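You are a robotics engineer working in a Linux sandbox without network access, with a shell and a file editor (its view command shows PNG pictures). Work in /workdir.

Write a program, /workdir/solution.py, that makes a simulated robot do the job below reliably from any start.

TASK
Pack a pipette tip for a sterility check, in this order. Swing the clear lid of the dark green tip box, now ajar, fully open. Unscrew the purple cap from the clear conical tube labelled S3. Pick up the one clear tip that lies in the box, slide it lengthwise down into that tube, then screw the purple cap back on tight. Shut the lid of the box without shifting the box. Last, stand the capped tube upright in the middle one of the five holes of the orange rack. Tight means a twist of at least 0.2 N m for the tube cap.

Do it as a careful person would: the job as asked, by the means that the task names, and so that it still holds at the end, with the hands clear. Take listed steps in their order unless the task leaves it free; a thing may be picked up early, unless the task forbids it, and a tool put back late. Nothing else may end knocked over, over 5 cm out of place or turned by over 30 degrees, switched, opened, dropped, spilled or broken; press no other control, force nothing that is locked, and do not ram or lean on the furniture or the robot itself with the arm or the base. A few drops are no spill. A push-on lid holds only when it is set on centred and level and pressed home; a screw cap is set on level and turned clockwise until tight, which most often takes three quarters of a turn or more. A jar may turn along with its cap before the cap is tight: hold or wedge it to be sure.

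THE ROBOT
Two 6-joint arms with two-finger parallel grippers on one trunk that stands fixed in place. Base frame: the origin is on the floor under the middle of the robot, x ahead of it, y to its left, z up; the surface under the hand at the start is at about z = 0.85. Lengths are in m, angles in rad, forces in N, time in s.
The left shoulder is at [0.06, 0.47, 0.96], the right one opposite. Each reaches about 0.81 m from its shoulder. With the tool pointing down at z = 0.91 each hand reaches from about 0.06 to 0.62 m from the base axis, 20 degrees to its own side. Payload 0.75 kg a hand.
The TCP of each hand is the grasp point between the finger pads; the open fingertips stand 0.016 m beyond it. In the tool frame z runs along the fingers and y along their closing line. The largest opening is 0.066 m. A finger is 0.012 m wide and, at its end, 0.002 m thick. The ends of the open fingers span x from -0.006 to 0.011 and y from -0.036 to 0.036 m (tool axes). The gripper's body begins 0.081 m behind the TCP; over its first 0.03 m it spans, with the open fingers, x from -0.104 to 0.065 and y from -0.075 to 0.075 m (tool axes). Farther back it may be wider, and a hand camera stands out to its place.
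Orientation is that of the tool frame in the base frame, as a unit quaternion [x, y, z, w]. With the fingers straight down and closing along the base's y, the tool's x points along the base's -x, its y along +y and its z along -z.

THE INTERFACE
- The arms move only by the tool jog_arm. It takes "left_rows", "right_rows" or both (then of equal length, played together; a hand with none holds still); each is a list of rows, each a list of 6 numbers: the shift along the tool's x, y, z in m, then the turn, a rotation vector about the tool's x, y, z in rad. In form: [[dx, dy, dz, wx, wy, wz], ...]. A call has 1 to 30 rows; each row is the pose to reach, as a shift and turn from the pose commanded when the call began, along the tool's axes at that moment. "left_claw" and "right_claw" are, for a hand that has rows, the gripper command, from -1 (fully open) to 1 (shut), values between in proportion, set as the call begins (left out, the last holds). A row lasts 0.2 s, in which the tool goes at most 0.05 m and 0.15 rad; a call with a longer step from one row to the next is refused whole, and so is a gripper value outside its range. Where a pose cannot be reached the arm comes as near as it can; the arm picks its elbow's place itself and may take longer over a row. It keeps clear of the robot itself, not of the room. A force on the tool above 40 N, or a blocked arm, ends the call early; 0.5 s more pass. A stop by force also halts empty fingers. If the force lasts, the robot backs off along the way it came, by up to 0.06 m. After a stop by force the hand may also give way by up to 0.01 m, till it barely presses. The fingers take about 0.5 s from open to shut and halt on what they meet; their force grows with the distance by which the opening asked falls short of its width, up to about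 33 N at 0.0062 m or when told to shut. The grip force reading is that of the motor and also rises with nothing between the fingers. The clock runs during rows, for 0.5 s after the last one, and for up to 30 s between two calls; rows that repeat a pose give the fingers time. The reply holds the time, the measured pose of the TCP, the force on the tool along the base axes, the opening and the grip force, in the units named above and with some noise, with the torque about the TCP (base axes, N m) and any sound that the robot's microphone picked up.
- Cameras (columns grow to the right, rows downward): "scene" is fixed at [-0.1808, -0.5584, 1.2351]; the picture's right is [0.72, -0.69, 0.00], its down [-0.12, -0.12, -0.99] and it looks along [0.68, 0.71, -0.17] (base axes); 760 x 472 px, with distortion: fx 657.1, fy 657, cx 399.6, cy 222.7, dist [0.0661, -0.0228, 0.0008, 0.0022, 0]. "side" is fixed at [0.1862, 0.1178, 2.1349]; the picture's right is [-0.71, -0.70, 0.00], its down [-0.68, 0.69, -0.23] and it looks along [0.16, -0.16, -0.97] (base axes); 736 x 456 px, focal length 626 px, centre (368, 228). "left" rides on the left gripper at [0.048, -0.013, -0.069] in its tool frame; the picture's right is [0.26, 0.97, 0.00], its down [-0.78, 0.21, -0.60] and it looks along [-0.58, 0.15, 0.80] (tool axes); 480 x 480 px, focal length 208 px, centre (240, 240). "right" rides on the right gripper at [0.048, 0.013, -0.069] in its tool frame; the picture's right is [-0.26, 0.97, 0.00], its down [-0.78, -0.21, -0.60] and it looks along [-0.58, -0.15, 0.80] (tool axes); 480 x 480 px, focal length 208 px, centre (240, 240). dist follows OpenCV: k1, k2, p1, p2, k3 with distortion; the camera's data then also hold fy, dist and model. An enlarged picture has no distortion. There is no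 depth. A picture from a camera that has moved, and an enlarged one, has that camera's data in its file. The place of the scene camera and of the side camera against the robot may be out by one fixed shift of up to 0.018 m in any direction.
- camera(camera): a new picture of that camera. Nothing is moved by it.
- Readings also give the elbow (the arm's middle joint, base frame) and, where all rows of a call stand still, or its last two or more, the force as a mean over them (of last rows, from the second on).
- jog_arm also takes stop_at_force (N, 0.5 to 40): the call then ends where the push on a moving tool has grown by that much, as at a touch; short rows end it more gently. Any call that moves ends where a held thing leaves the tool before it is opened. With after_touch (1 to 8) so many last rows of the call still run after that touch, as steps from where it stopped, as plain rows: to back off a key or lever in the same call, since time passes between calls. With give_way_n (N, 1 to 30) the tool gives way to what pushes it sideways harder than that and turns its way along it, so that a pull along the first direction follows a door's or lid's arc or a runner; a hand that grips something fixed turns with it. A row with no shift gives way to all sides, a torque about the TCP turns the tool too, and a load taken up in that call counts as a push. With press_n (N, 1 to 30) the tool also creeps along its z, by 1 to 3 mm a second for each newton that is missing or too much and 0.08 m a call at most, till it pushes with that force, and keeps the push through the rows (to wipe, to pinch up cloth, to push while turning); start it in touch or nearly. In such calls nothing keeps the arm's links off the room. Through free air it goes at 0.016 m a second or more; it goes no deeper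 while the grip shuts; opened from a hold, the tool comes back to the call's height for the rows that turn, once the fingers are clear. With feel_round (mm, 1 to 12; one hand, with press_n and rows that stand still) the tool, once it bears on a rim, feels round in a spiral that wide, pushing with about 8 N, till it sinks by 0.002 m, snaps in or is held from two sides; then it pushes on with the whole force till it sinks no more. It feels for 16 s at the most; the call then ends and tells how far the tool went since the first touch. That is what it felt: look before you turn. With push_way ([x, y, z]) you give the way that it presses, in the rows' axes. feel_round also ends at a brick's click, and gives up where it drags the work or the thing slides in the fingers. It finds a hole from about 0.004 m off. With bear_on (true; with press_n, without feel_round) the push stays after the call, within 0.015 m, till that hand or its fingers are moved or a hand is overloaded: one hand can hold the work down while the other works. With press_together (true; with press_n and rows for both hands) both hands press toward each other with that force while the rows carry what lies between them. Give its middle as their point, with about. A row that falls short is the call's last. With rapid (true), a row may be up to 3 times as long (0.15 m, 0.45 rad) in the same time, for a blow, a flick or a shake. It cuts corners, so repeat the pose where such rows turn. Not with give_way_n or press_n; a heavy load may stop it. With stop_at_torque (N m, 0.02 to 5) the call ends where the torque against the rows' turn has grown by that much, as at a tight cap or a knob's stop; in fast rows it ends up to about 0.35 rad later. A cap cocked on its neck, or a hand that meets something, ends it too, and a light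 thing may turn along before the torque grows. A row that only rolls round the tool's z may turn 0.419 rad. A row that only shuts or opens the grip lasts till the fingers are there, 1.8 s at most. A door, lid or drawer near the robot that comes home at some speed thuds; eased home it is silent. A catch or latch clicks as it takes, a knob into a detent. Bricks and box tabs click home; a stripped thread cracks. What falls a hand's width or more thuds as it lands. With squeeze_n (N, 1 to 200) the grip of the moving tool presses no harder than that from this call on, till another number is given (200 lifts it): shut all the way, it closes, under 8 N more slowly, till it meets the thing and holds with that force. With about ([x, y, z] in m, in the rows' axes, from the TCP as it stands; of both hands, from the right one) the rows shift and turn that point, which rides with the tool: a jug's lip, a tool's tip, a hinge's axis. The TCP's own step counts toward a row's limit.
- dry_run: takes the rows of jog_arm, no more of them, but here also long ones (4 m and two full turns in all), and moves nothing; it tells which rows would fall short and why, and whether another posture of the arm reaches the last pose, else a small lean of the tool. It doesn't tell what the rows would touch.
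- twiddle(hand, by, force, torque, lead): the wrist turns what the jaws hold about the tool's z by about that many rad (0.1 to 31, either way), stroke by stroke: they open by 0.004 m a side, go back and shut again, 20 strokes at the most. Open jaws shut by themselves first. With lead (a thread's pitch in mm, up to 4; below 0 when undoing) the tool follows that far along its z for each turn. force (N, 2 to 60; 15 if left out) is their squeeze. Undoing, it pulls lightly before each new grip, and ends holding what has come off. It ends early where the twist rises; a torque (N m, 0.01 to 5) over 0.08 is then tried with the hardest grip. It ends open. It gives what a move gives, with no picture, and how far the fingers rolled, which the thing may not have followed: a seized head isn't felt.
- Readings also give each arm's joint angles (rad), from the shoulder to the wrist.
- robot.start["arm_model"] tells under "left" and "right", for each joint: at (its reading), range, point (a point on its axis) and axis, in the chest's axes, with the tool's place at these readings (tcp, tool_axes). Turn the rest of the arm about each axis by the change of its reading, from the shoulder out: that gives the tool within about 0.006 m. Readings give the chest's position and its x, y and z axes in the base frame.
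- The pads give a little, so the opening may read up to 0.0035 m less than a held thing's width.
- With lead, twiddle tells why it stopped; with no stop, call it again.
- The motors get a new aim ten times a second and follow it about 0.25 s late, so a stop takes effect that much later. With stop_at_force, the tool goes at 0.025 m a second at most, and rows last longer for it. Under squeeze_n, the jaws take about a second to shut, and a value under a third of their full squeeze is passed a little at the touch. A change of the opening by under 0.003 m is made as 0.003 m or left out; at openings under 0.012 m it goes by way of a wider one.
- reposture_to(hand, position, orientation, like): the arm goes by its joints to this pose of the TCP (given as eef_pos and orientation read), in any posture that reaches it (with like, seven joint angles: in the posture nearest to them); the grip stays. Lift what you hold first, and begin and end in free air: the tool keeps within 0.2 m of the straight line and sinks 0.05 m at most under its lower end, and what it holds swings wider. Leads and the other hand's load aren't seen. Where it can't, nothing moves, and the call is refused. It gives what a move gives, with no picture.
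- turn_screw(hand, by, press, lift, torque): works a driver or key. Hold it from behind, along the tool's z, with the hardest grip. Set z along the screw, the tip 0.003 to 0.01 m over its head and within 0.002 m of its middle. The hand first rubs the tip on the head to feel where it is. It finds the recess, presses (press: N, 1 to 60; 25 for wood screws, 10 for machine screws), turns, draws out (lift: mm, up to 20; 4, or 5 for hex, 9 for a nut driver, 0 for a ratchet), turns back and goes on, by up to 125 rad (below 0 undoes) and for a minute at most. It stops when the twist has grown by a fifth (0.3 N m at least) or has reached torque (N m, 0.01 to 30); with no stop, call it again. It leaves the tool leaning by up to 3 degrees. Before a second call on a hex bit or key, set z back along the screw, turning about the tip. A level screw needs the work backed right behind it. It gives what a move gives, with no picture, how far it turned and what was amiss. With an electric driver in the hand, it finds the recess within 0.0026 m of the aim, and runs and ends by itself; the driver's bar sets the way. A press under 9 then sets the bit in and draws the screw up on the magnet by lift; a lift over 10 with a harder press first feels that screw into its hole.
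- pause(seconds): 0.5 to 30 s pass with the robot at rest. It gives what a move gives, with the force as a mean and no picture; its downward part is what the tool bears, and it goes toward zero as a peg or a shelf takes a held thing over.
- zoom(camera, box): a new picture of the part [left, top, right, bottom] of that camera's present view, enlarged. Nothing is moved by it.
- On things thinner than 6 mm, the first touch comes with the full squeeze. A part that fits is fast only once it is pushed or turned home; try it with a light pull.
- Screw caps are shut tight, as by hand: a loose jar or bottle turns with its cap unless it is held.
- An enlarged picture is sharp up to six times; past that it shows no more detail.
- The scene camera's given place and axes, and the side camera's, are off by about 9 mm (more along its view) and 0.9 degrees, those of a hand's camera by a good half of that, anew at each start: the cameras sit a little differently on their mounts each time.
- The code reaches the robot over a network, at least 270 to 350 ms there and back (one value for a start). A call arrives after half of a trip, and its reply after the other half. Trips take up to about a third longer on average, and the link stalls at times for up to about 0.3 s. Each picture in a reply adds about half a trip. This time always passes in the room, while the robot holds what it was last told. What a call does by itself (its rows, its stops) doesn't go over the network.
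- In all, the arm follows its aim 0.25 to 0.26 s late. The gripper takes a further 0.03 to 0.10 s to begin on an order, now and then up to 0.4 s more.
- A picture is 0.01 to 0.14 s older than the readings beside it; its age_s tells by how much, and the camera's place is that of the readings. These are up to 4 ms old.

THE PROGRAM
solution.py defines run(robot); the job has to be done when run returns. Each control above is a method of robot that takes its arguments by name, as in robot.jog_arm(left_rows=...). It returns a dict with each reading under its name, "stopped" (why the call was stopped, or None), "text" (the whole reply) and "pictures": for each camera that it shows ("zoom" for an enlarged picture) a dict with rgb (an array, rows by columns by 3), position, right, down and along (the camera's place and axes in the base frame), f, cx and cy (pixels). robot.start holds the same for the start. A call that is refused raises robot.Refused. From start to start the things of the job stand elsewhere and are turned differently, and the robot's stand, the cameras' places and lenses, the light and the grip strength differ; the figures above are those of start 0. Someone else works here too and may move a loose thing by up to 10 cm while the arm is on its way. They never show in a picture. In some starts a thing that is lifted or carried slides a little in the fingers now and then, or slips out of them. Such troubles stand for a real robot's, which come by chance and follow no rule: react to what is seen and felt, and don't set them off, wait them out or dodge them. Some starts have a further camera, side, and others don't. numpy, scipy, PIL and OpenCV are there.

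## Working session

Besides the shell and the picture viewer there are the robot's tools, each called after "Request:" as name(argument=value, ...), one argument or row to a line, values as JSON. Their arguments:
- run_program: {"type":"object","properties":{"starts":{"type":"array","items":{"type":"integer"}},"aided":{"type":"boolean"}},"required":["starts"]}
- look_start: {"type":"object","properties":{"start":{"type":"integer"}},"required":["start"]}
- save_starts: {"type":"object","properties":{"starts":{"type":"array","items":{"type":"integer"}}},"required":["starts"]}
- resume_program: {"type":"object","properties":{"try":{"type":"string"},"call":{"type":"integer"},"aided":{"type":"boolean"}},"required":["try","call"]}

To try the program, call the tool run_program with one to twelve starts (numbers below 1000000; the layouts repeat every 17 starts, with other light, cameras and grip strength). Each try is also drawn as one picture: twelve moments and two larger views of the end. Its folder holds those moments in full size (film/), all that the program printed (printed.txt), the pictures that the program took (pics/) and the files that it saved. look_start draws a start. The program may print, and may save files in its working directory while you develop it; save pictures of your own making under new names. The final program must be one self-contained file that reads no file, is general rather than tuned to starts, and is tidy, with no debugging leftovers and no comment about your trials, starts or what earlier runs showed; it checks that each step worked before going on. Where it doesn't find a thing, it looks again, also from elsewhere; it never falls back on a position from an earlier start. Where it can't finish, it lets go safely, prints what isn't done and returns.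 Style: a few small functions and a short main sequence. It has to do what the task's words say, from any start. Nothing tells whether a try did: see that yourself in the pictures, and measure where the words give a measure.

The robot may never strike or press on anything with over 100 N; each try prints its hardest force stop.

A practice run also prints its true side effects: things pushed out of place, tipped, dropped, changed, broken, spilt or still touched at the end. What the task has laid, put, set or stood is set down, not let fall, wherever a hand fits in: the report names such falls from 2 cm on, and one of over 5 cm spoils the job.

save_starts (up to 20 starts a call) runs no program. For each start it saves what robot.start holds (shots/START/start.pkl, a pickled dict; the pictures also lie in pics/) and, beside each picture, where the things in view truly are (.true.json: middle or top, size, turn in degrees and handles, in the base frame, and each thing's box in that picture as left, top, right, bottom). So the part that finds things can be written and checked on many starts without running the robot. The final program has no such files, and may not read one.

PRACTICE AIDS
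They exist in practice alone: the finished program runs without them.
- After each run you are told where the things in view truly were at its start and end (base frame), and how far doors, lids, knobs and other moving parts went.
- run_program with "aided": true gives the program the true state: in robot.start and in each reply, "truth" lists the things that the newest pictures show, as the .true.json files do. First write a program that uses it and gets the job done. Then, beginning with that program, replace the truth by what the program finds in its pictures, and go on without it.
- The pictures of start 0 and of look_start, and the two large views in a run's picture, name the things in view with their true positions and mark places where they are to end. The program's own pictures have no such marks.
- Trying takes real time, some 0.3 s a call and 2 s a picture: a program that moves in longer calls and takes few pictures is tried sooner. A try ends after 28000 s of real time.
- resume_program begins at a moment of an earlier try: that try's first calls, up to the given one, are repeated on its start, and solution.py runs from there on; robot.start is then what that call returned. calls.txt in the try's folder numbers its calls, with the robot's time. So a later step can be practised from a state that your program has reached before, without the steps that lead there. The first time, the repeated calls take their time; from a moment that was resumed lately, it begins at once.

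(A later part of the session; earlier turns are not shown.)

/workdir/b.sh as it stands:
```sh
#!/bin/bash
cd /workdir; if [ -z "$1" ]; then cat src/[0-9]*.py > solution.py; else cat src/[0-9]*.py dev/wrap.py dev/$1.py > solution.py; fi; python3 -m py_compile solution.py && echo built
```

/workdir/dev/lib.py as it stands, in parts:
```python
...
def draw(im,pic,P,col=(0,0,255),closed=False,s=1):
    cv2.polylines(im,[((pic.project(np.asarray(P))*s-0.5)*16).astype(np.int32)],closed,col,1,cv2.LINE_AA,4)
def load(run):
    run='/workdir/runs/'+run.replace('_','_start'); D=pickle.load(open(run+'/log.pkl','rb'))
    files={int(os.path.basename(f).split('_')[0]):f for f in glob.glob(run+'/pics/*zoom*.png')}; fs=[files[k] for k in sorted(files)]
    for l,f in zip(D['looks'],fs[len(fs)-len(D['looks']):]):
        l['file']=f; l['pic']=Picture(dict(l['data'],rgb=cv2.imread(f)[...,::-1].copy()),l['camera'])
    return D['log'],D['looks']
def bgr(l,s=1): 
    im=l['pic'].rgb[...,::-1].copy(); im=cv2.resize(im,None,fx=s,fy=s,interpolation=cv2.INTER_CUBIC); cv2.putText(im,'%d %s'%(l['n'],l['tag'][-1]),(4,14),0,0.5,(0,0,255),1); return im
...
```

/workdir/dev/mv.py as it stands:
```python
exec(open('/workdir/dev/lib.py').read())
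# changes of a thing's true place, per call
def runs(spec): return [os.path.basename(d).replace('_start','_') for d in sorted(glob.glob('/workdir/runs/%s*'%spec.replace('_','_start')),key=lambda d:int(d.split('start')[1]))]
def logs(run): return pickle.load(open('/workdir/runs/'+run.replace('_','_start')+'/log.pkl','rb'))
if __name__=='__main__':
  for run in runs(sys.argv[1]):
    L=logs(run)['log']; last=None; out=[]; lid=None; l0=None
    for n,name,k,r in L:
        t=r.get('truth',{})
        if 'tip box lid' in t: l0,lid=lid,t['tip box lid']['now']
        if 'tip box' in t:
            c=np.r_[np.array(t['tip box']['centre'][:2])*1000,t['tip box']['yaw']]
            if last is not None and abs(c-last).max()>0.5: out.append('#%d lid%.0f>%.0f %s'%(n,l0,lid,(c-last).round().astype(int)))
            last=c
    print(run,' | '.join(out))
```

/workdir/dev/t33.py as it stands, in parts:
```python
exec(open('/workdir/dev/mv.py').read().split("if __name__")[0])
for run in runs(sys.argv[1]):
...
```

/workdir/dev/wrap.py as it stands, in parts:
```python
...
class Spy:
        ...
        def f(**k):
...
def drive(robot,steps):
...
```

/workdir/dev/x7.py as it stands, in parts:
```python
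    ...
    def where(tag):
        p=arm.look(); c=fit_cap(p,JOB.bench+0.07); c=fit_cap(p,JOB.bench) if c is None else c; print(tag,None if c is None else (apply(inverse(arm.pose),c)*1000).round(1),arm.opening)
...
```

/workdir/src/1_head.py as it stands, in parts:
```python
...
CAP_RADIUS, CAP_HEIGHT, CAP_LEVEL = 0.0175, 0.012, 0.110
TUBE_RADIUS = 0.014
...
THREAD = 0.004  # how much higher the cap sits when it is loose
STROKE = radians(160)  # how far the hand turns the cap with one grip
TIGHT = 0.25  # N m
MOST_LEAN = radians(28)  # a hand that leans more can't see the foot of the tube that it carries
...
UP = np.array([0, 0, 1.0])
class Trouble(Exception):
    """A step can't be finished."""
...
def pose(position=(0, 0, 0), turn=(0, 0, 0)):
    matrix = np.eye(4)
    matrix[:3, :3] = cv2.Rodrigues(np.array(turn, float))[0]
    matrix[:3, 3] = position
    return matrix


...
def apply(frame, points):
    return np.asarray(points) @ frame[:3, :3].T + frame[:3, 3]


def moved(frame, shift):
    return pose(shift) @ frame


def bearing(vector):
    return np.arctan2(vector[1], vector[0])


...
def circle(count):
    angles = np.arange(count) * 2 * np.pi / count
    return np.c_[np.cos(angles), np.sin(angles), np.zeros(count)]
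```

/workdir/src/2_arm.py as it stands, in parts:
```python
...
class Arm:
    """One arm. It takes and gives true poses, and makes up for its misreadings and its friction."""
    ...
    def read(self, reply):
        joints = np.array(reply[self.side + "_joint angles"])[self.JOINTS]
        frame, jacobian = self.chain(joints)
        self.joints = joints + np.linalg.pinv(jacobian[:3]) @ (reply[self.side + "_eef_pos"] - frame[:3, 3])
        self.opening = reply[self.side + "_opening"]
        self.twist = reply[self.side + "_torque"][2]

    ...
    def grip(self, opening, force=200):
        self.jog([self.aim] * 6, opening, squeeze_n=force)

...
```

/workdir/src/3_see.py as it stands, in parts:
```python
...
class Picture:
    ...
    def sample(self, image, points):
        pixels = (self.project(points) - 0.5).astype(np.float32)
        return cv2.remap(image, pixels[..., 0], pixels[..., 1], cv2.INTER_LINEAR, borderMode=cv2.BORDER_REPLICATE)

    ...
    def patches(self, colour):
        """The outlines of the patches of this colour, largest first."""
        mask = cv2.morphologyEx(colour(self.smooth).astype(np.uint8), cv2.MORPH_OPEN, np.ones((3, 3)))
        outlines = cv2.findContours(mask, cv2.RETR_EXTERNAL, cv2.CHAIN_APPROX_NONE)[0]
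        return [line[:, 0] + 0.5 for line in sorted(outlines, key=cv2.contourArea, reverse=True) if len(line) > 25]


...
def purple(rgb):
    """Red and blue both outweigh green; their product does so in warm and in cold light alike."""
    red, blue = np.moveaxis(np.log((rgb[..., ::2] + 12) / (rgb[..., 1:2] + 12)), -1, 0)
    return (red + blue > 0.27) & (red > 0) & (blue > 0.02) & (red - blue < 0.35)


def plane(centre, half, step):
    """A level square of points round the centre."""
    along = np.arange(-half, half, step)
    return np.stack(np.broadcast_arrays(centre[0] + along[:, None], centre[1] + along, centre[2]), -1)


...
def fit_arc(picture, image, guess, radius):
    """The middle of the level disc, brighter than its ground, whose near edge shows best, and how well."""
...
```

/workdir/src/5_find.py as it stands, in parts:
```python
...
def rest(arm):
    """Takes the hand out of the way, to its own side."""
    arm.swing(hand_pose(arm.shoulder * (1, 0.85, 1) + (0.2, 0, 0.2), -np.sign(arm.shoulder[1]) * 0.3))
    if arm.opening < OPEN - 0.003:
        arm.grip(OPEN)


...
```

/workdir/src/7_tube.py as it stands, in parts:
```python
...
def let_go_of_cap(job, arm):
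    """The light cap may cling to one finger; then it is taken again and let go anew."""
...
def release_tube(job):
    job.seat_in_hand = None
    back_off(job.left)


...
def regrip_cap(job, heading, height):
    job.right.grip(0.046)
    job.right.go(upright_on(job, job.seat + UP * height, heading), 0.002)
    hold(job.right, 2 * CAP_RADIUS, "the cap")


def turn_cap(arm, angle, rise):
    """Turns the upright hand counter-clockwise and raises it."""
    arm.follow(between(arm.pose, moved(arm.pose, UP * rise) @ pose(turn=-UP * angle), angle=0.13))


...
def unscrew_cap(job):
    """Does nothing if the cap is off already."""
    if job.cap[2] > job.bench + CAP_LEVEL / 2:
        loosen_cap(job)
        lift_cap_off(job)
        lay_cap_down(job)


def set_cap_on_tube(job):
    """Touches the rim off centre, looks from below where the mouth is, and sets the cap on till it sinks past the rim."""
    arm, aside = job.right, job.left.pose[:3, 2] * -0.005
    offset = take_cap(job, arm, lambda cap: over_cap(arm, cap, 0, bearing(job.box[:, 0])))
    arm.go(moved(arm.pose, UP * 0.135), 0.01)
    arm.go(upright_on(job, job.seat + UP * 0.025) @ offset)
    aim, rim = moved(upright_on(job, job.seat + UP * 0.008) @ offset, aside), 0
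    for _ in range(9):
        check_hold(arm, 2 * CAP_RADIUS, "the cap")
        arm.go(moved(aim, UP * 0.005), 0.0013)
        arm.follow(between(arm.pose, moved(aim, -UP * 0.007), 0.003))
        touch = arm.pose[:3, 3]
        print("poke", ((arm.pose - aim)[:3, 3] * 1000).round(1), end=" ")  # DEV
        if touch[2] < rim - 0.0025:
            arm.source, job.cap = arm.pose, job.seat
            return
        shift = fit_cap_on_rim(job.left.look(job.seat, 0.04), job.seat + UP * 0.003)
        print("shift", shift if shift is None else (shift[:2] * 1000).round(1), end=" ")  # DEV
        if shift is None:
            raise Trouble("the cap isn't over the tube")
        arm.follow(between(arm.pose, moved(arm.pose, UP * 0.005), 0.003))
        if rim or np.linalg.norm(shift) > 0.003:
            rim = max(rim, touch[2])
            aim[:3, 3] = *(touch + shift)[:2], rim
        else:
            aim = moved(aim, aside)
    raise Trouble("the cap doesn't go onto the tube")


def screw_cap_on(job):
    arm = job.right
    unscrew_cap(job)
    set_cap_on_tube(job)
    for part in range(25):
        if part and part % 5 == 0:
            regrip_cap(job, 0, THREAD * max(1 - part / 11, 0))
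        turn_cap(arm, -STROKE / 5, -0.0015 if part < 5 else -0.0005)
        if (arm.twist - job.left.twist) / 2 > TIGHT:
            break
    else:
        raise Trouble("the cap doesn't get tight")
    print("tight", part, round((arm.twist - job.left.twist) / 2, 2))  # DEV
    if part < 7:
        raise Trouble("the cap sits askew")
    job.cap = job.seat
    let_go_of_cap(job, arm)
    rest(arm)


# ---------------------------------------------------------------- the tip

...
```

```bash
cd /workdir && cat > dev/t26.py <<'E'
exec(open('/workdir/dev/mv.py').read().split("if __name__")[0])
ims=[]
for spec in sys.argv[1:]:
    run,a,b=spec.split(':'); L,looks=load(run); ls=[l for l in looks if l['tag'][-1]=='set_cap_on_tube'][int(a):int(b)]
    for l in ls:
        seat=apply(l['tool'],l['job']['seat_in_hand']); p=l['pic']; mask=purple(p.smooth)
        mouth,ms=fit_arc(p,np.log(p.smooth[..., 1] + 12) / 2,seat+UP*.003,TUBE_RADIUS); cap,cs=fit_arc(p,mask,mouth+UP*CAP_HEIGHT,CAP_RADIUS)
        im=bgr(l); draw(im,p,circle(40)*TUBE_RADIUS+mouth,(0,255,0),True); draw(im,p,circle(40)*CAP_RADIUS+cap,(0,0,255),True)
        cv2.putText(im,run+' %s %.2f %.2f'%(((mouth-cap)[:2]*1000).round(1),ms,cs),(4,40),0,0.6,(0,255,255),2)
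        print(run,((mouth-seat)*1000).round(1),((cap-l['other'][:3,3])*1000).round(1))
        ims.append(im)
while len(ims)%3: ims.append(ims[0]*0)
cv2.imwrite('v/a.png',np.vstack([np.hstack(ims[i:i+3]) for i in range(0,len(ims),3)]))
E
python3 dev/t26.py 025_442:0:3 025_440:0:2 025_441:0:1
```

```text
025_442 [ 0.6 -0.2  3. ] [ 0.6 -2.8 -3.5]
025_442 [ 0.6 -0.2  3. ] [  2.6 -11.9  -3.3]
025_442 [ 1.  -0.2  3. ] [ 0.6 -2.5 -3.7]
025_440 [1.  0.2 3. ] [ 0.8 -2.3 -3.1]
025_440 [1.  0.2 3. ] [ 0.7 -1.7 -3.1]
025_441 [-2.6 -1.4  3. ] [-2.  -1.3 -4.3]
```

View /workdir/v/a.png

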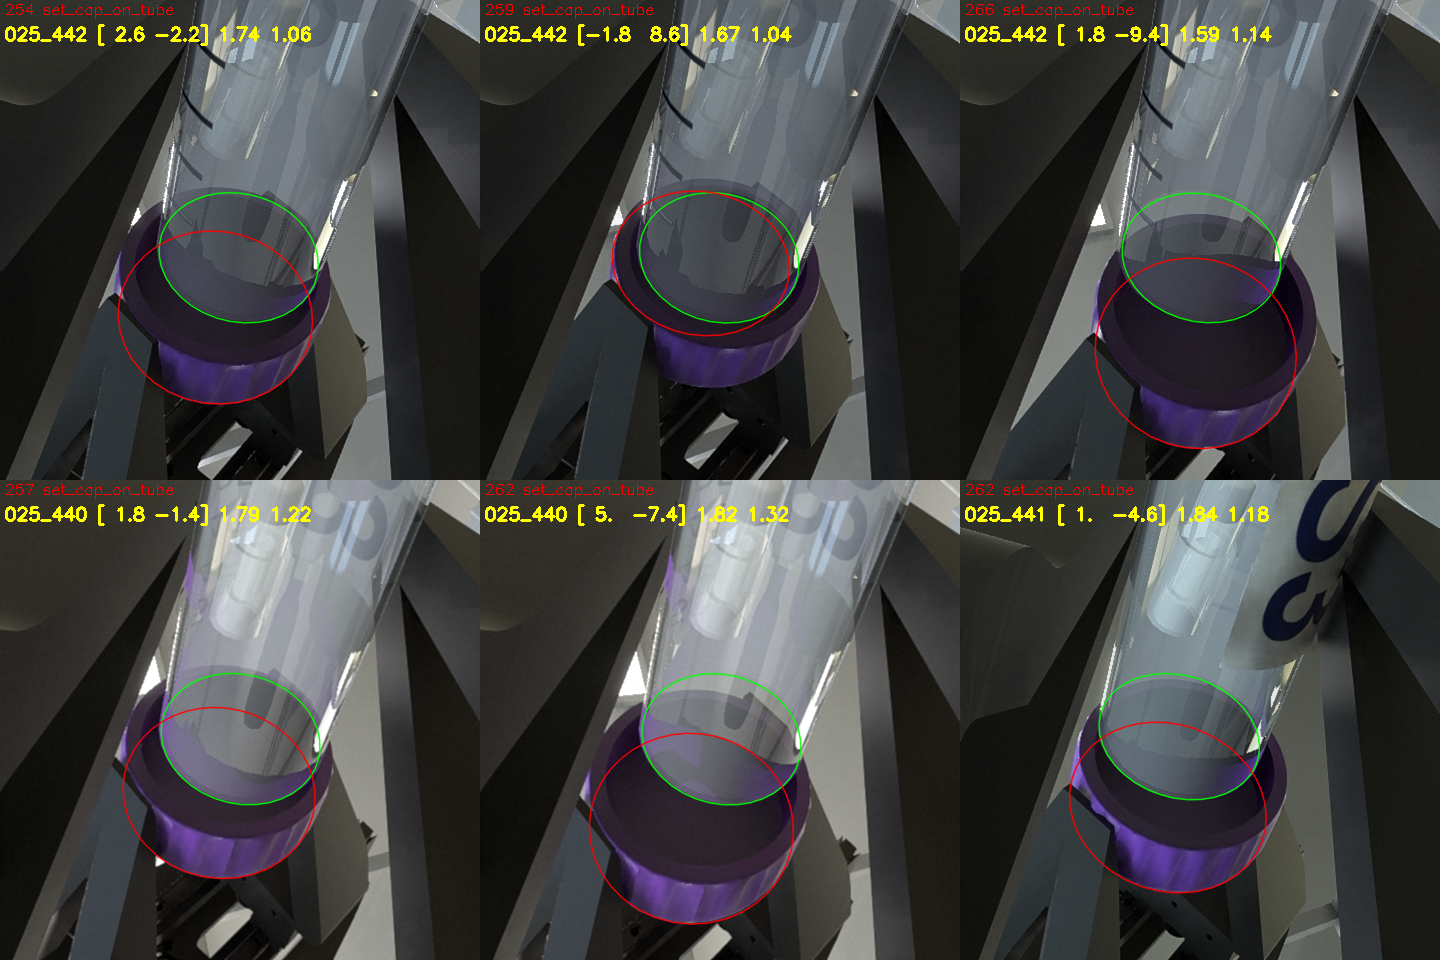

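```bash
cd /workdir && cat > dev/t34.py <<'E'
exec(open('/workdir/dev/mv.py').read().split("if __name__")[0])
def arc2(pic,image,guess,R):
    points = plane(guess, 0.035, 0.0004); lv = pic.sample(image.astype(np.float32), points)
    contrast = np.clip(lv - cv2.GaussianBlur(lv, (0, 0), 3), -0.04, 0.04) / 0.04
    def stencil(points):
        distance = np.linalg.norm(points, axis=-1); gap = (R - distance) / 0.0008
        return gap * np.exp(-gap ** 2 / 2) * (points[..., 0] > 0.1 * distance)
    step=0.0004; square = plane((0, 0, 0), (int(0.04 / step) + 0.5) * step, step) + (step / 2, step / 2, 0)
    w=stencil(square[..., :2] @ pose(turn=UP * bearing(pic.camera[:3,3]-guess))[:2, :2]).astype(np.float32)
    m=cv2.filter2D(contrast.astype(np.float32), -1, w / w[w > 0].sum(), borderType=cv2.BORDER_CONSTANT)
    i=np.unravel_index(m.argmax(),m.shape); far=np.linalg.norm(points-points[i],axis=-1)>0.004
    return points[i],m[i],np.where(far,m,-9).max()
def hull(p):
    m=np.zeros(p.grey.shape,np.uint8); o=p.patches(purple); o=[x for x in o if len(x)>100][:3]
    return cv2.GaussianBlur(cv2.fillConvexPoly(m,cv2.convexHull(np.vstack(o).astype(np.int32)),1).astype(np.float32),(0,0),1)
F=dict(mask=lambda p:purple(p.smooth),hull=hull,bg=lambda p:(p.smooth[...,2]-p.smooth[...,1])/100,rbg=lambda p:(p.smooth[...,2]+p.smooth[...,0]-2*p.smooth[...,1])/200,rg=lambda p:(p.smooth[...,0]-p.smooth[...,1])/60,lg=lambda p:np.log((p.smooth[...,2]+30)*(p.smooth[...,0]+30)/(p.smooth[...,1]+30)**2)/2)
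res={k:[] for k in F}; names=[]; P=[]
for spec in sys.argv[1:]:
  for run in runs(spec):
    L,looks=load(run)
    for l in [l for l in looks if l['tag'][-1]=='set_cap_on_tube'][:5]:
        seat=apply(l['tool'],l['job']['seat_in_hand']); p=l['pic']
        r={k:arc2(p,f(p),seat+UP*0.015,CAP_RADIUS) for k,f in F.items()}; med=np.median([x[0] for x in r.values()],0)
        for k in F: res[k].append(np.r_[(r[k][0]-med)[:2]*1000,r[k][1:]])
        names.append('%s#%d'%(run,l['n']))
for k in F:
    v=np.array(res[k]); e=np.linalg.norm(v[:,:2],axis=1)
    print(k,len(v),'bias',np.median(v[:,:2],0),'bad',[(names[i],e[i].round(1)) for i in np.where(e>1)[0]],'score',np.percentile(v[:,2],[0,5,50]).round(2),'ratio',np.percentile(v[:,2]/v[:,3],[0,5,25,50]).round(2))
E
python3 dev/t34.py 016 017 018 023 025
```

```text
mask 121 bias [-0.4  0. ] bad [('016_102#218', np.float64(24.5)), ('016_104#216', np.float64(32.6)), ('016_106#212', np.float64(5.5)), ('016_107#217', np.float64(26.6)), ('016_110#209', np.float64(11.9)), ('016_112#213', np.float64(29.1)), ('016_114#203', np.float64(29.2)), ('016_115#214', np.float64(22.5)), ('016_116#207', np.float64(21.1)), ('016_122#204', np.float64(38.2)), ('016_128#215', np.float64(31.8)), ('016_128#219', np.float64(6.6)), ('017_106#239', np.float64(12.1)), ('017_106#245', np.float64(1.2)), ('017_122#224', np.float64(6.4)), ('018_285#234', np.float64(7.6)), ('018_406#226', np.float64(11.5)), ('025_448#254', np.float64(1.6))] score [0.1  0.18 1.07] ratio [1.   1.03 1.26 1.49]
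hull 121 bias [0.4 0. ] bad [('016_102#218', np.float64(25.7)), ('016_102#220', np.float64(2.6)), ('016_104#216', np.float64(27.4)), ('016_106#212', np.float64(12.3)), ('016_107#217', np.float64(29.2)), ('016_110#209', np.float64(19.5)), ('016_112#213', np.float64(28.7)), ('016_114#203', np.float64(28.4)), ('016_115#214', np.float64(28.2)), ('016_116#207', np.float64(22.6)), ('016_122#204', np.float64(37.4)), ('016_128#215', np.float64(31.0)), ('017_106#239', np.float64(11.8)), ('017_122#224', np.float64(6.1)), ('017_201#236', np.float64(1.0)), ('018_201#228', np.float64(1.2)), ('018_201#234', np.float64(1.4)), ('018_201#247', np.float64(1.0)), ('018_201#255', np.float64(1.4)), ('018_285#234', np.float64(7.6)), ('018_405#268', np.float64(1.6)), ('018_405#279', np.float64(2.7)), ('018_405#287', np.float64(2.0)), ('018_405#292', np.float64(2.0)), ('018_406#226', np.float64(11.4)), ('023_201#243', np.float64(1.6)), ('023_405#249', np.float64(1.6)), ('025_443#245', np.float64(1.2)), ('025_473#253', np.float64(1.6)), ('025_473#262', np.float64(1.1))] score [0.13 0.21 1.19] ratio [1.01 1.07 1.63 1.91]
bg 121 bias [0. 0.] bad [('016_102#218', np.float64(6.6)), ('016_104#216', np.float64(10.3)), ('016_106#212', np.float64(3.5)), ('016_107#217', np.float64(1.2)), ('016_110#209', np.float64(7.0)), ('016_112#213', np.float64(22.6)), ('016_114#203', np.float64(15.6)), ('016_115#214', np.float64(12.9)), ('016_116#207', np.float64(3.0)), ('016_122#204', np.float64(13.7)), ('016_128#215', np.float64(12.3)), ('017_122#224', np.float64(6.6)), ('017_201#231', np.float64(13.7)), ('017_201#236', np.float64(15.4)), ('017_201#243', np.float64(17.3)), ('017_201#250', np.float64(18.2)), ('017_201#257', np.float64(20.4)), ('017_222#212', np.float64(17.5)), ('018_201#228', np.float64(15.8)), ('018_201#247',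 np.float64(15.1)), ('018_201#255', np.float64(16.2)), ('018_285#234', np.float64(8.1)), ('018_401#238', np.float64(10.6)), ('018_405#292', np.float64(17.3)), ('018_406#226', np.float64(2.5)), ('018_406#234', np.float64(9.6)), ('018_409#234', np.float64(15.9)), ('023_201#243', np.float64(17.0)), ('023_406#237', np.float64(18.0)), ('023_415#238', np.float64(18.1)), ('023_421#251', np.float64(16.7)), ('025_440#257', np.float64(13.8)), ('025_440#262', np.float64(20.4)), ('025_442#259', np.float64(12.3)), ('025_448#245', np.float64(16.6)), ('025_448#250', np.float64(12.4)), ('025_448#254', np.float64(12.5)), ('025_449#242', np.float64(17.6))] score [0.37 0.48 0.93] ratio [1.01 1.03 1.12 1.24]
rbg 121 bias [0. 0.] bad [('016_102#218', np.float64(5.8)), ('016_104#216', np.float64(11.5)), ('016_106#212', np.float64(1.8)), ('016_107#217', np.float64(1.2)), ('016_110#209', np.float64(4.3)), ('016_112#213', np.float64(2.3)), ('016_114#203', np.float64(4.5)), ('016_115#214', np.float64(10.2)), ('016_116#207', np.float64(2.6)), ('016_122#204', np.float64(6.2)), ('016_128#215', np.float64(11.7)), ('017_122#224', np.float64(6.1)), ('017_201#250', np.float64(3.0)), ('017_201#257', np.float64(2.0)), ('018_285#234', np.float64(8.0)), ('018_406#234', np.float64(9.6)), ('018_409#234', np.float64(15.9)), ('023_421#251', np.float64(16.2)), ('025_440#257', np.float64(13.8)), ('025_448#245', np.float64(16.6)), ('025_448#254', np.float64(12.5))] score [0.21 0.32 0.89] ratio [1.   1.03 1.11 1.28]
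rg 121 bias [0. 0.] bad [('016_102#218', np.float64(10.6)), ('016_102#220', np.float64(4.3)), ('016_104#216', np.float64(10.0)), ('016_106#212', np.float64(25.1)), ('016_107#217', np.float64(3.2)), ('016_110#209', np.float64(20.4)), ('016_112#213', np.float64(24.5)), ('016_115#214', np.float64(14.1)), ('016_116#207', np.float64(4.1)), ('016_122#204', np.float64(4.3)), ('016_128#215', np.float64(13.8)), ('017_112#230', np.float64(10.0)), ('017_118#219', np.float64(3.2)), ('017_122#224', np.float64(6.1)), ('017_122#229', np.float64(12.3)), ('017_201#243', np.float64(1.3)), ('017_201#250', np.float64(1.8)), ('017_201#257', np.float64(2.2)), ('017_264#235', np.float64(10.7)), ('018_285#234', np.float64(7.5)), ('018_405#287', np.float64(5.2)), ('025_447#247', np.float64(15.6))] score [0.44 0.58 0.92] ratio [1.   1.04 1.13 1.27]
lg 121 bias [0. 0.] bad [('016_102#218', np.float64(13.1)), ('016_104#216', np.float64(11.4)), ('016_106#212', np.float64(1.8)), ('016_107#217', np.float64(1.7)), ('016_110#209', np.float64(4.0)), ('016_112#213', np.float64(2.2)), ('016_114#203', np.float64(4.5)), ('016_115#214', np.float64(12.6)), ('016_116#207', np.float64(3.1)), ('016_122#204', np.float64(6.6)), ('016_128#215', np.float64(6.3)), ('017_122#224', np.float64(6.1)), ('018_285#234', np.float64(7.5)), ('018_405#287', np.float64(1.3)), ('025_446#259', np.float64(10.8))] score [0.25 0.31 0.89] ratio [1.01 1.05 1.2  1.38]
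```

```bash
cd /workdir && python3 - <<'E'
s=open('dev/t34.py').read()
a=s.index("F=dict"); b=s.index("res={")
s=s[:a]+'''F=dict(mask=lambda p:purple(p.smooth),hull=hull,close=lambda p:cv2.morphologyEx(purple(p.smooth).astype(np.uint8),cv2.MORPH_CLOSE,np.ones((15,15))),
 oc=lambda p:cv2.morphologyEx(cv2.morphologyEx(purple(p.smooth).astype(np.uint8),cv2.MORPH_OPEN,np.ones((3,3))),cv2.MORPH_CLOSE,np.ones((25,25))),
 lg=lambda p:np.log((p.smooth[...,2]+30)*(p.smooth[...,0]+30)/(p.smooth[...,1]+30)**2)/2)
'''+s[b:]
s=s.replace("e[i].round(1))","float(e[i].round(1)))")
open('dev/t34.py','w').write(s)
E
python3 dev/t34.py 017 018 023 025; python3 dev/t26.py 017_106:0:2 017_122:0:1 018_285:0:2 018_406:0:1 
```

```text
mask 94 bias [0. 0.] bad [('018_405#287', 1.7)] score [0.57 0.92 1.09] ratio [1.02 1.15 1.32 1.5 ]
hull 94 bias [0.8 0. ] bad [('017_106#234', 1.2), ('017_106#239', 1.2), ('017_106#245', 1.2), ('017_201#236', 1.2), ('017_201#243', 1.2), ('018_201#228', 1.2), ('018_201#234', 1.2), ('018_201#247', 1.2), ('018_201#255', 1.6), ('018_405#268', 1.6), ('018_405#279', 2.7), ('018_405#292', 2.0), ('023_201#243', 1.6), ('023_405#249', 1.2), ('025_443#245', 1.2), ('025_444#247', 1.3), ('025_446#259', 1.3), ('025_473#253', 1.6), ('025_473#262', 1.3)] score [0.63 0.92 1.25] ratio [1.01 1.39 1.83 2.05]
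close 94 bias [0. 0.] bad [] score [0.52 0.88 1.13] ratio [1.07 1.16 1.31 1.51]
oc 94 bias [0. 0.] bad [('018_402#259', 2.0)] score [0.6  0.88 1.12] ratio [1.02 1.16 1.31 1.54]
lg 94 bias [0. 0.] bad [('017_106#239', 12.1), ('017_106#245', 1.2), ('018_405#287', 2.3), ('018_406#226', 11.5), ('025_446#259', 11.0), ('025_448#254', 1.6)] score [0.46 0.7  0.9 ] ratio [1.01 1.06 1.22 1.37]
017_106 [3.  0.6 3. ] [ 2.3  0.1 -4.4]
017_106 [3.  0.6 3. ] [ 3.3 -0.7 -3.1]
017_122 [-1.4 -2.2  3. ] [-1.3 -4.3 -3.2]
018_285 [ 1.4 -0.2  3. ] [ 0.6 -0.5 -2.4]
018_406 [ 0.2 -0.2  3. ] [ 0.1  0.3 -3. ]
```

View /workdir/v/a.png

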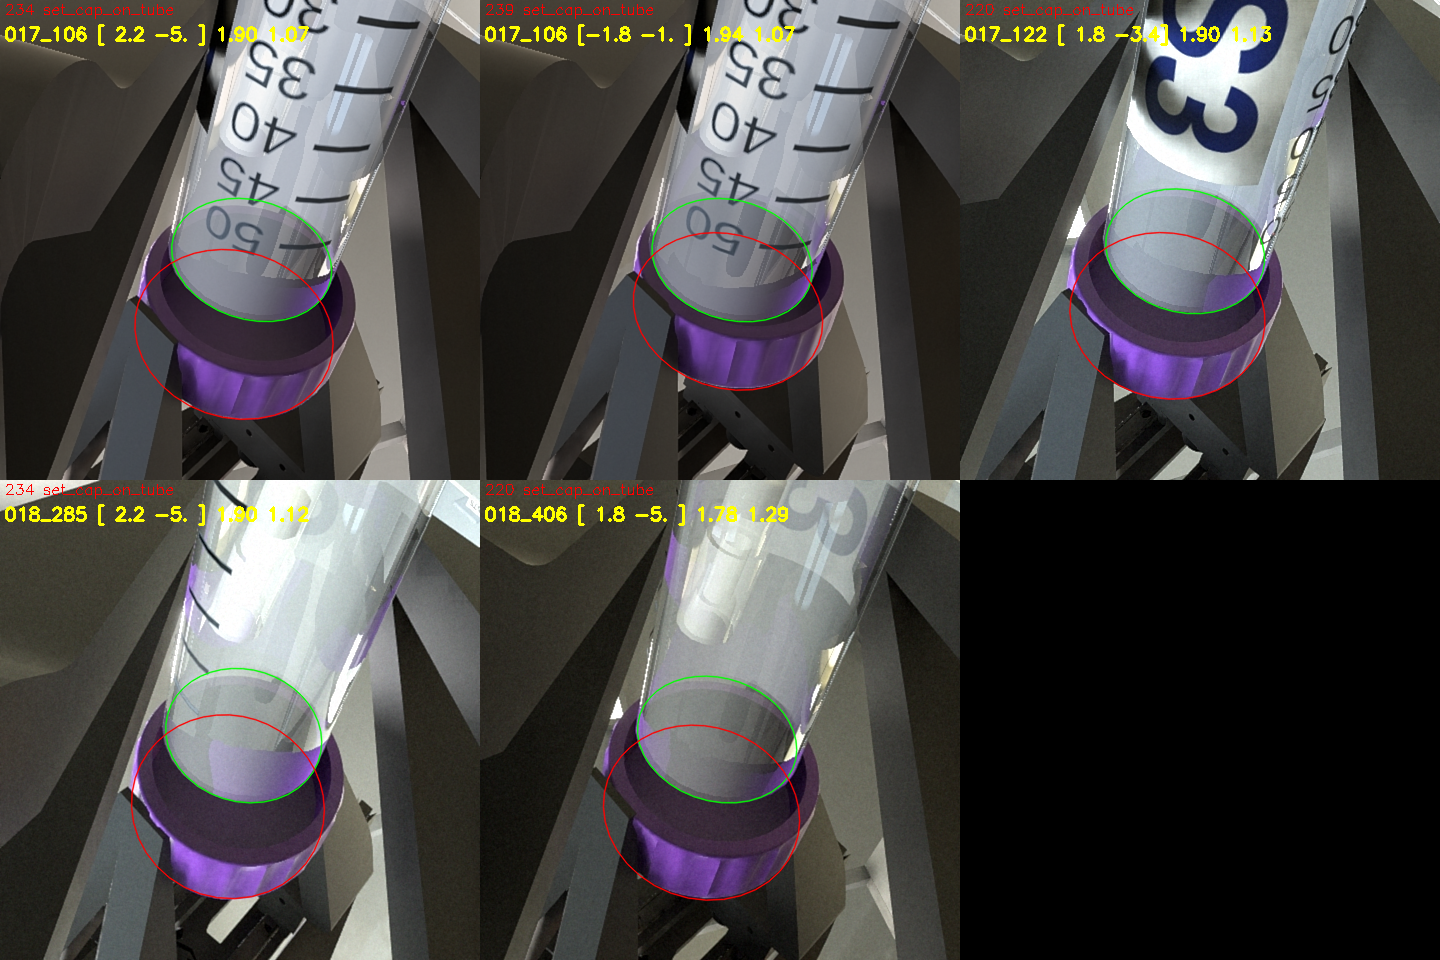

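```bash
cd /workdir && cat runs/018_start402/printed.txt | head -20; python3 - <<'E'
p='src/7_tube.py'; s=open(p).read()
a=s.index('def screw_cap_on'); b=s.index('# ---------------------------------------------------------------- the tip')
s=s[:a]+'''def tighten_cap(job):
    """Turns till the twist is well over what is asked, or stays over it while the fingers slip; gives the angle."""
    arm, twists = job.right, []
    for part in range(25):
        if part and part % 5 == 0:
            regrip_cap(job, 0, THREAD * max(1 - part / 11, 0))
        turn_cap(arm, -STROKE / 5, -0.0015 if part < 5 else -0.0005)
        twists.append((arm.twist - job.left.twist) / 2)
        if twists[-1] > 1.6 * TIGHT or sum(twist > 1.1 * TIGHT for twist in twists) == 3:
            print("tight", part, np.round(twists[-4:], 2))  # DEV
            return len(twists) * STROKE / 5
    raise Trouble("the cap doesn't get tight")


def screw_cap_on(job):
    unscrew_cap(job)
    set_cap_on_tube(job)
    if tighten_cap(job) < radians(250):
        raise Trouble("the cap sits askew")
    job.cap = job.seat
    let_go_of_cap(job, job.right)
    rest(job.right)


'''+s[b:]
open(p,'w').write(s)
p='src/1_head.py'; s=open(p).read().replace("TIGHT = 0.25  # N m","TIGHT = 0.2  # N m"); open(p,'w').write(s)
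E
python3 - <<'E'
exec(open('/workdir/dev/mv.py').read().split("if __name__")[0])
L,looks=load('025_447'); ls=[l for l in looks if l['tag'][-1] in('slide_tip_in','find_tip','tip_is_in_tube')]
print([(l['n'],l['tag'][-1]) for l in ls])
ims=[bgr(l) for l in ls[-4:]]
cv2.imwrite('v/a.png',cv2.resize(np.hstack(ims),None,fx=0.8,fy=0.8,interpolation=cv2.INTER_AREA))
E
```

```text
box again [-0.2 -0.4  0. ]
=70 =90 =120 =177 =218 poke [ 0.5 -0.3 -0.5] shift [-1.   1.4] poke [ 0.3  0.  -0.6] shift [-1.4  1.4] poke [ 0.1  0.5 -0.7] shift [-3.4  2.6] poke [ 0.6  0.4 -0.1] shift [-2.6  3. ] poke [-0.5 -0.2  0. ] shift [ 11.4 -16.6] poke [ 0.4  0.2 -0.1] shift [2.2 0.6] poke [ 0.2 -0.   0.1] shift [-0.2  1.4] poke [ 0.5  0.1 -0.4] shift [-1.   1.4] poke [-0.5  0.2 -0.1] shift [-0.6  1. ] screw_cap_on: the cap doesn't go onto the tube
poke [ 0.8 -0.  -0.7] shift [ 3. -1.] poke [-0.3  0.2  0.3] shift [-0.2  1. ] poke [-0.8 -0.8 -0.1] shift [0.2 1.4] poke [ 0.2  0.8 -0.1] shift [-0.6  1.4] poke [-0.  -0.3 -0. ] shift [-0.6  1.4] poke [-0.3  0.4 -0.1] shift [-1.   1.4] poke [ 0.5  0.2 -0.2] shift [-1.  1.] poke [-0.7 -0.2 -0.3] shift [-1.   1.4] poke [ 0.5  0.1 -0.4] shift [-1.   1.4] screw_cap_on: the cap doesn't go onto the tube
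poke [ 0.5  0.3 -0.3] shift [ 1.8 -3.4] poke [ 0.7  0.3 -4.9] tight 10 0.3
=424 =432 =477 rack again [0.04 0.79 0.1 ]
depth 0 [ 1.3 -1.4 -8.7]
=510 [(181, 'tip_is_in_tube'), (186, 'tip_is_in_tube'), (191, 'tip_is_in_tube'), (195, 'slide_tip_in'), (202, 'find_tip'), (220, 'slide_tip_in'), (230, 'tip_is_in_tube')]
```

View /workdir/v/a.png

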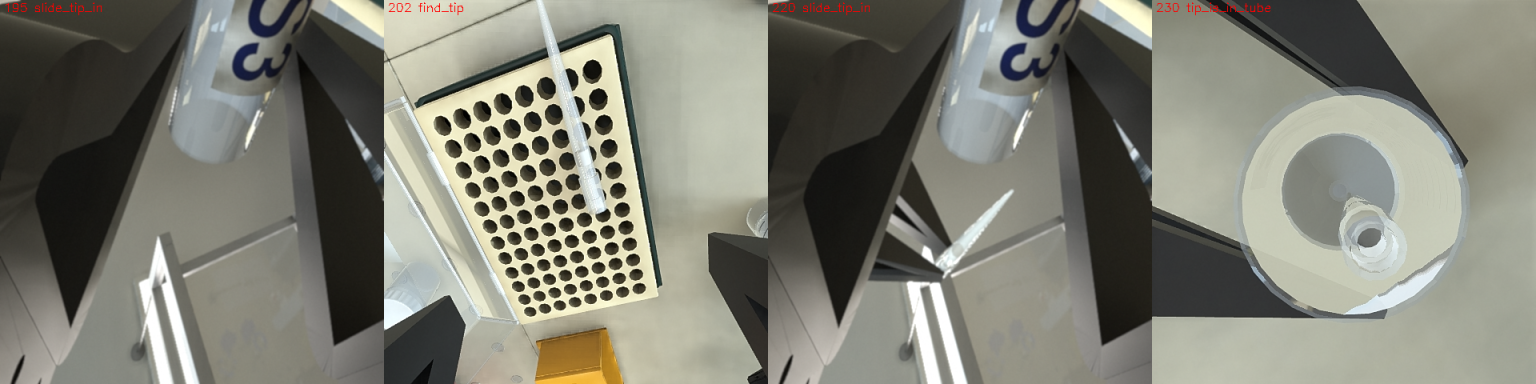

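```bash
cd /workdir && cat > dev/x10.py <<'E'
rng=None; done=set()
def kick(lo=0.03,hi=0.09):
    a=rng.uniform(0,2*np.pi); return np.array([np.cos(a),np.sin(a),0])*rng.uniform(lo,hi)
def once(key):
    if key in done: return False
    done.add(key); return True
def before(f,act):
    def g(job):
        if once(f.__name__): act(job)
        return f(job)
    g.__name__=f.__name__; return g
def kick_cap(job): d=kick(); job.cap=job.cap+d; print('[cap %s]'%(d*1000).round(),end=' ')
def kick_box(job): d=kick(); job.box=moved(job.box,d)@pose(turn=UP*rng.uniform(-.2,.2)); print('[box %s]'%(d*1000).round(),end=' ')
_ptr=put_tube_in_rack
def put_tube_in_rack(job,rack):
    if once('rack'): d=kick(0.01,0.08); rack=moved(rack,d); print('[rack %s]'%(d*1000).round(),end=' ')
    return _ptr(job,rack)
_f2=Arm.follow
def follow2(self,poses):
    r=_f2(self,poses); st=[f.name for f in traceback.extract_stack()]
    hit={0:'carry_tube' in st, 1:'pick_tip' in st and self.source is not None, 2:'set_cap_on_tube' in st and self.source is not None}.get(SLIP,False)
    if hit and once('slip'):
        print('[slip %d]'%SLIP,end=' '); self.grip(self.opening+0.01); self.grip(0)
    return r
Arm.follow=follow2
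def run(robot):
    global rng,SLIP
    rng=np.random.default_rng(int(abs(robot.start['left_eef_pos'][0]*1e4+robot.start['right_eef_pos'][1]*1e6))); SLIP=int(rng.integers(5))
    drive(robot,[survey,before(open_lid,kick_box),before(hold_tube,kick_cap),unscrew_cap,pack_tip,before(screw_cap_on,kick_cap),release_tube,before(shut_lid,kick_box),before(stand_tube_in_rack,kick_cap)])
E
sed -i '/print("empty"/d' src/7_tube.py; ./b.sh x10
```

```text
built
```

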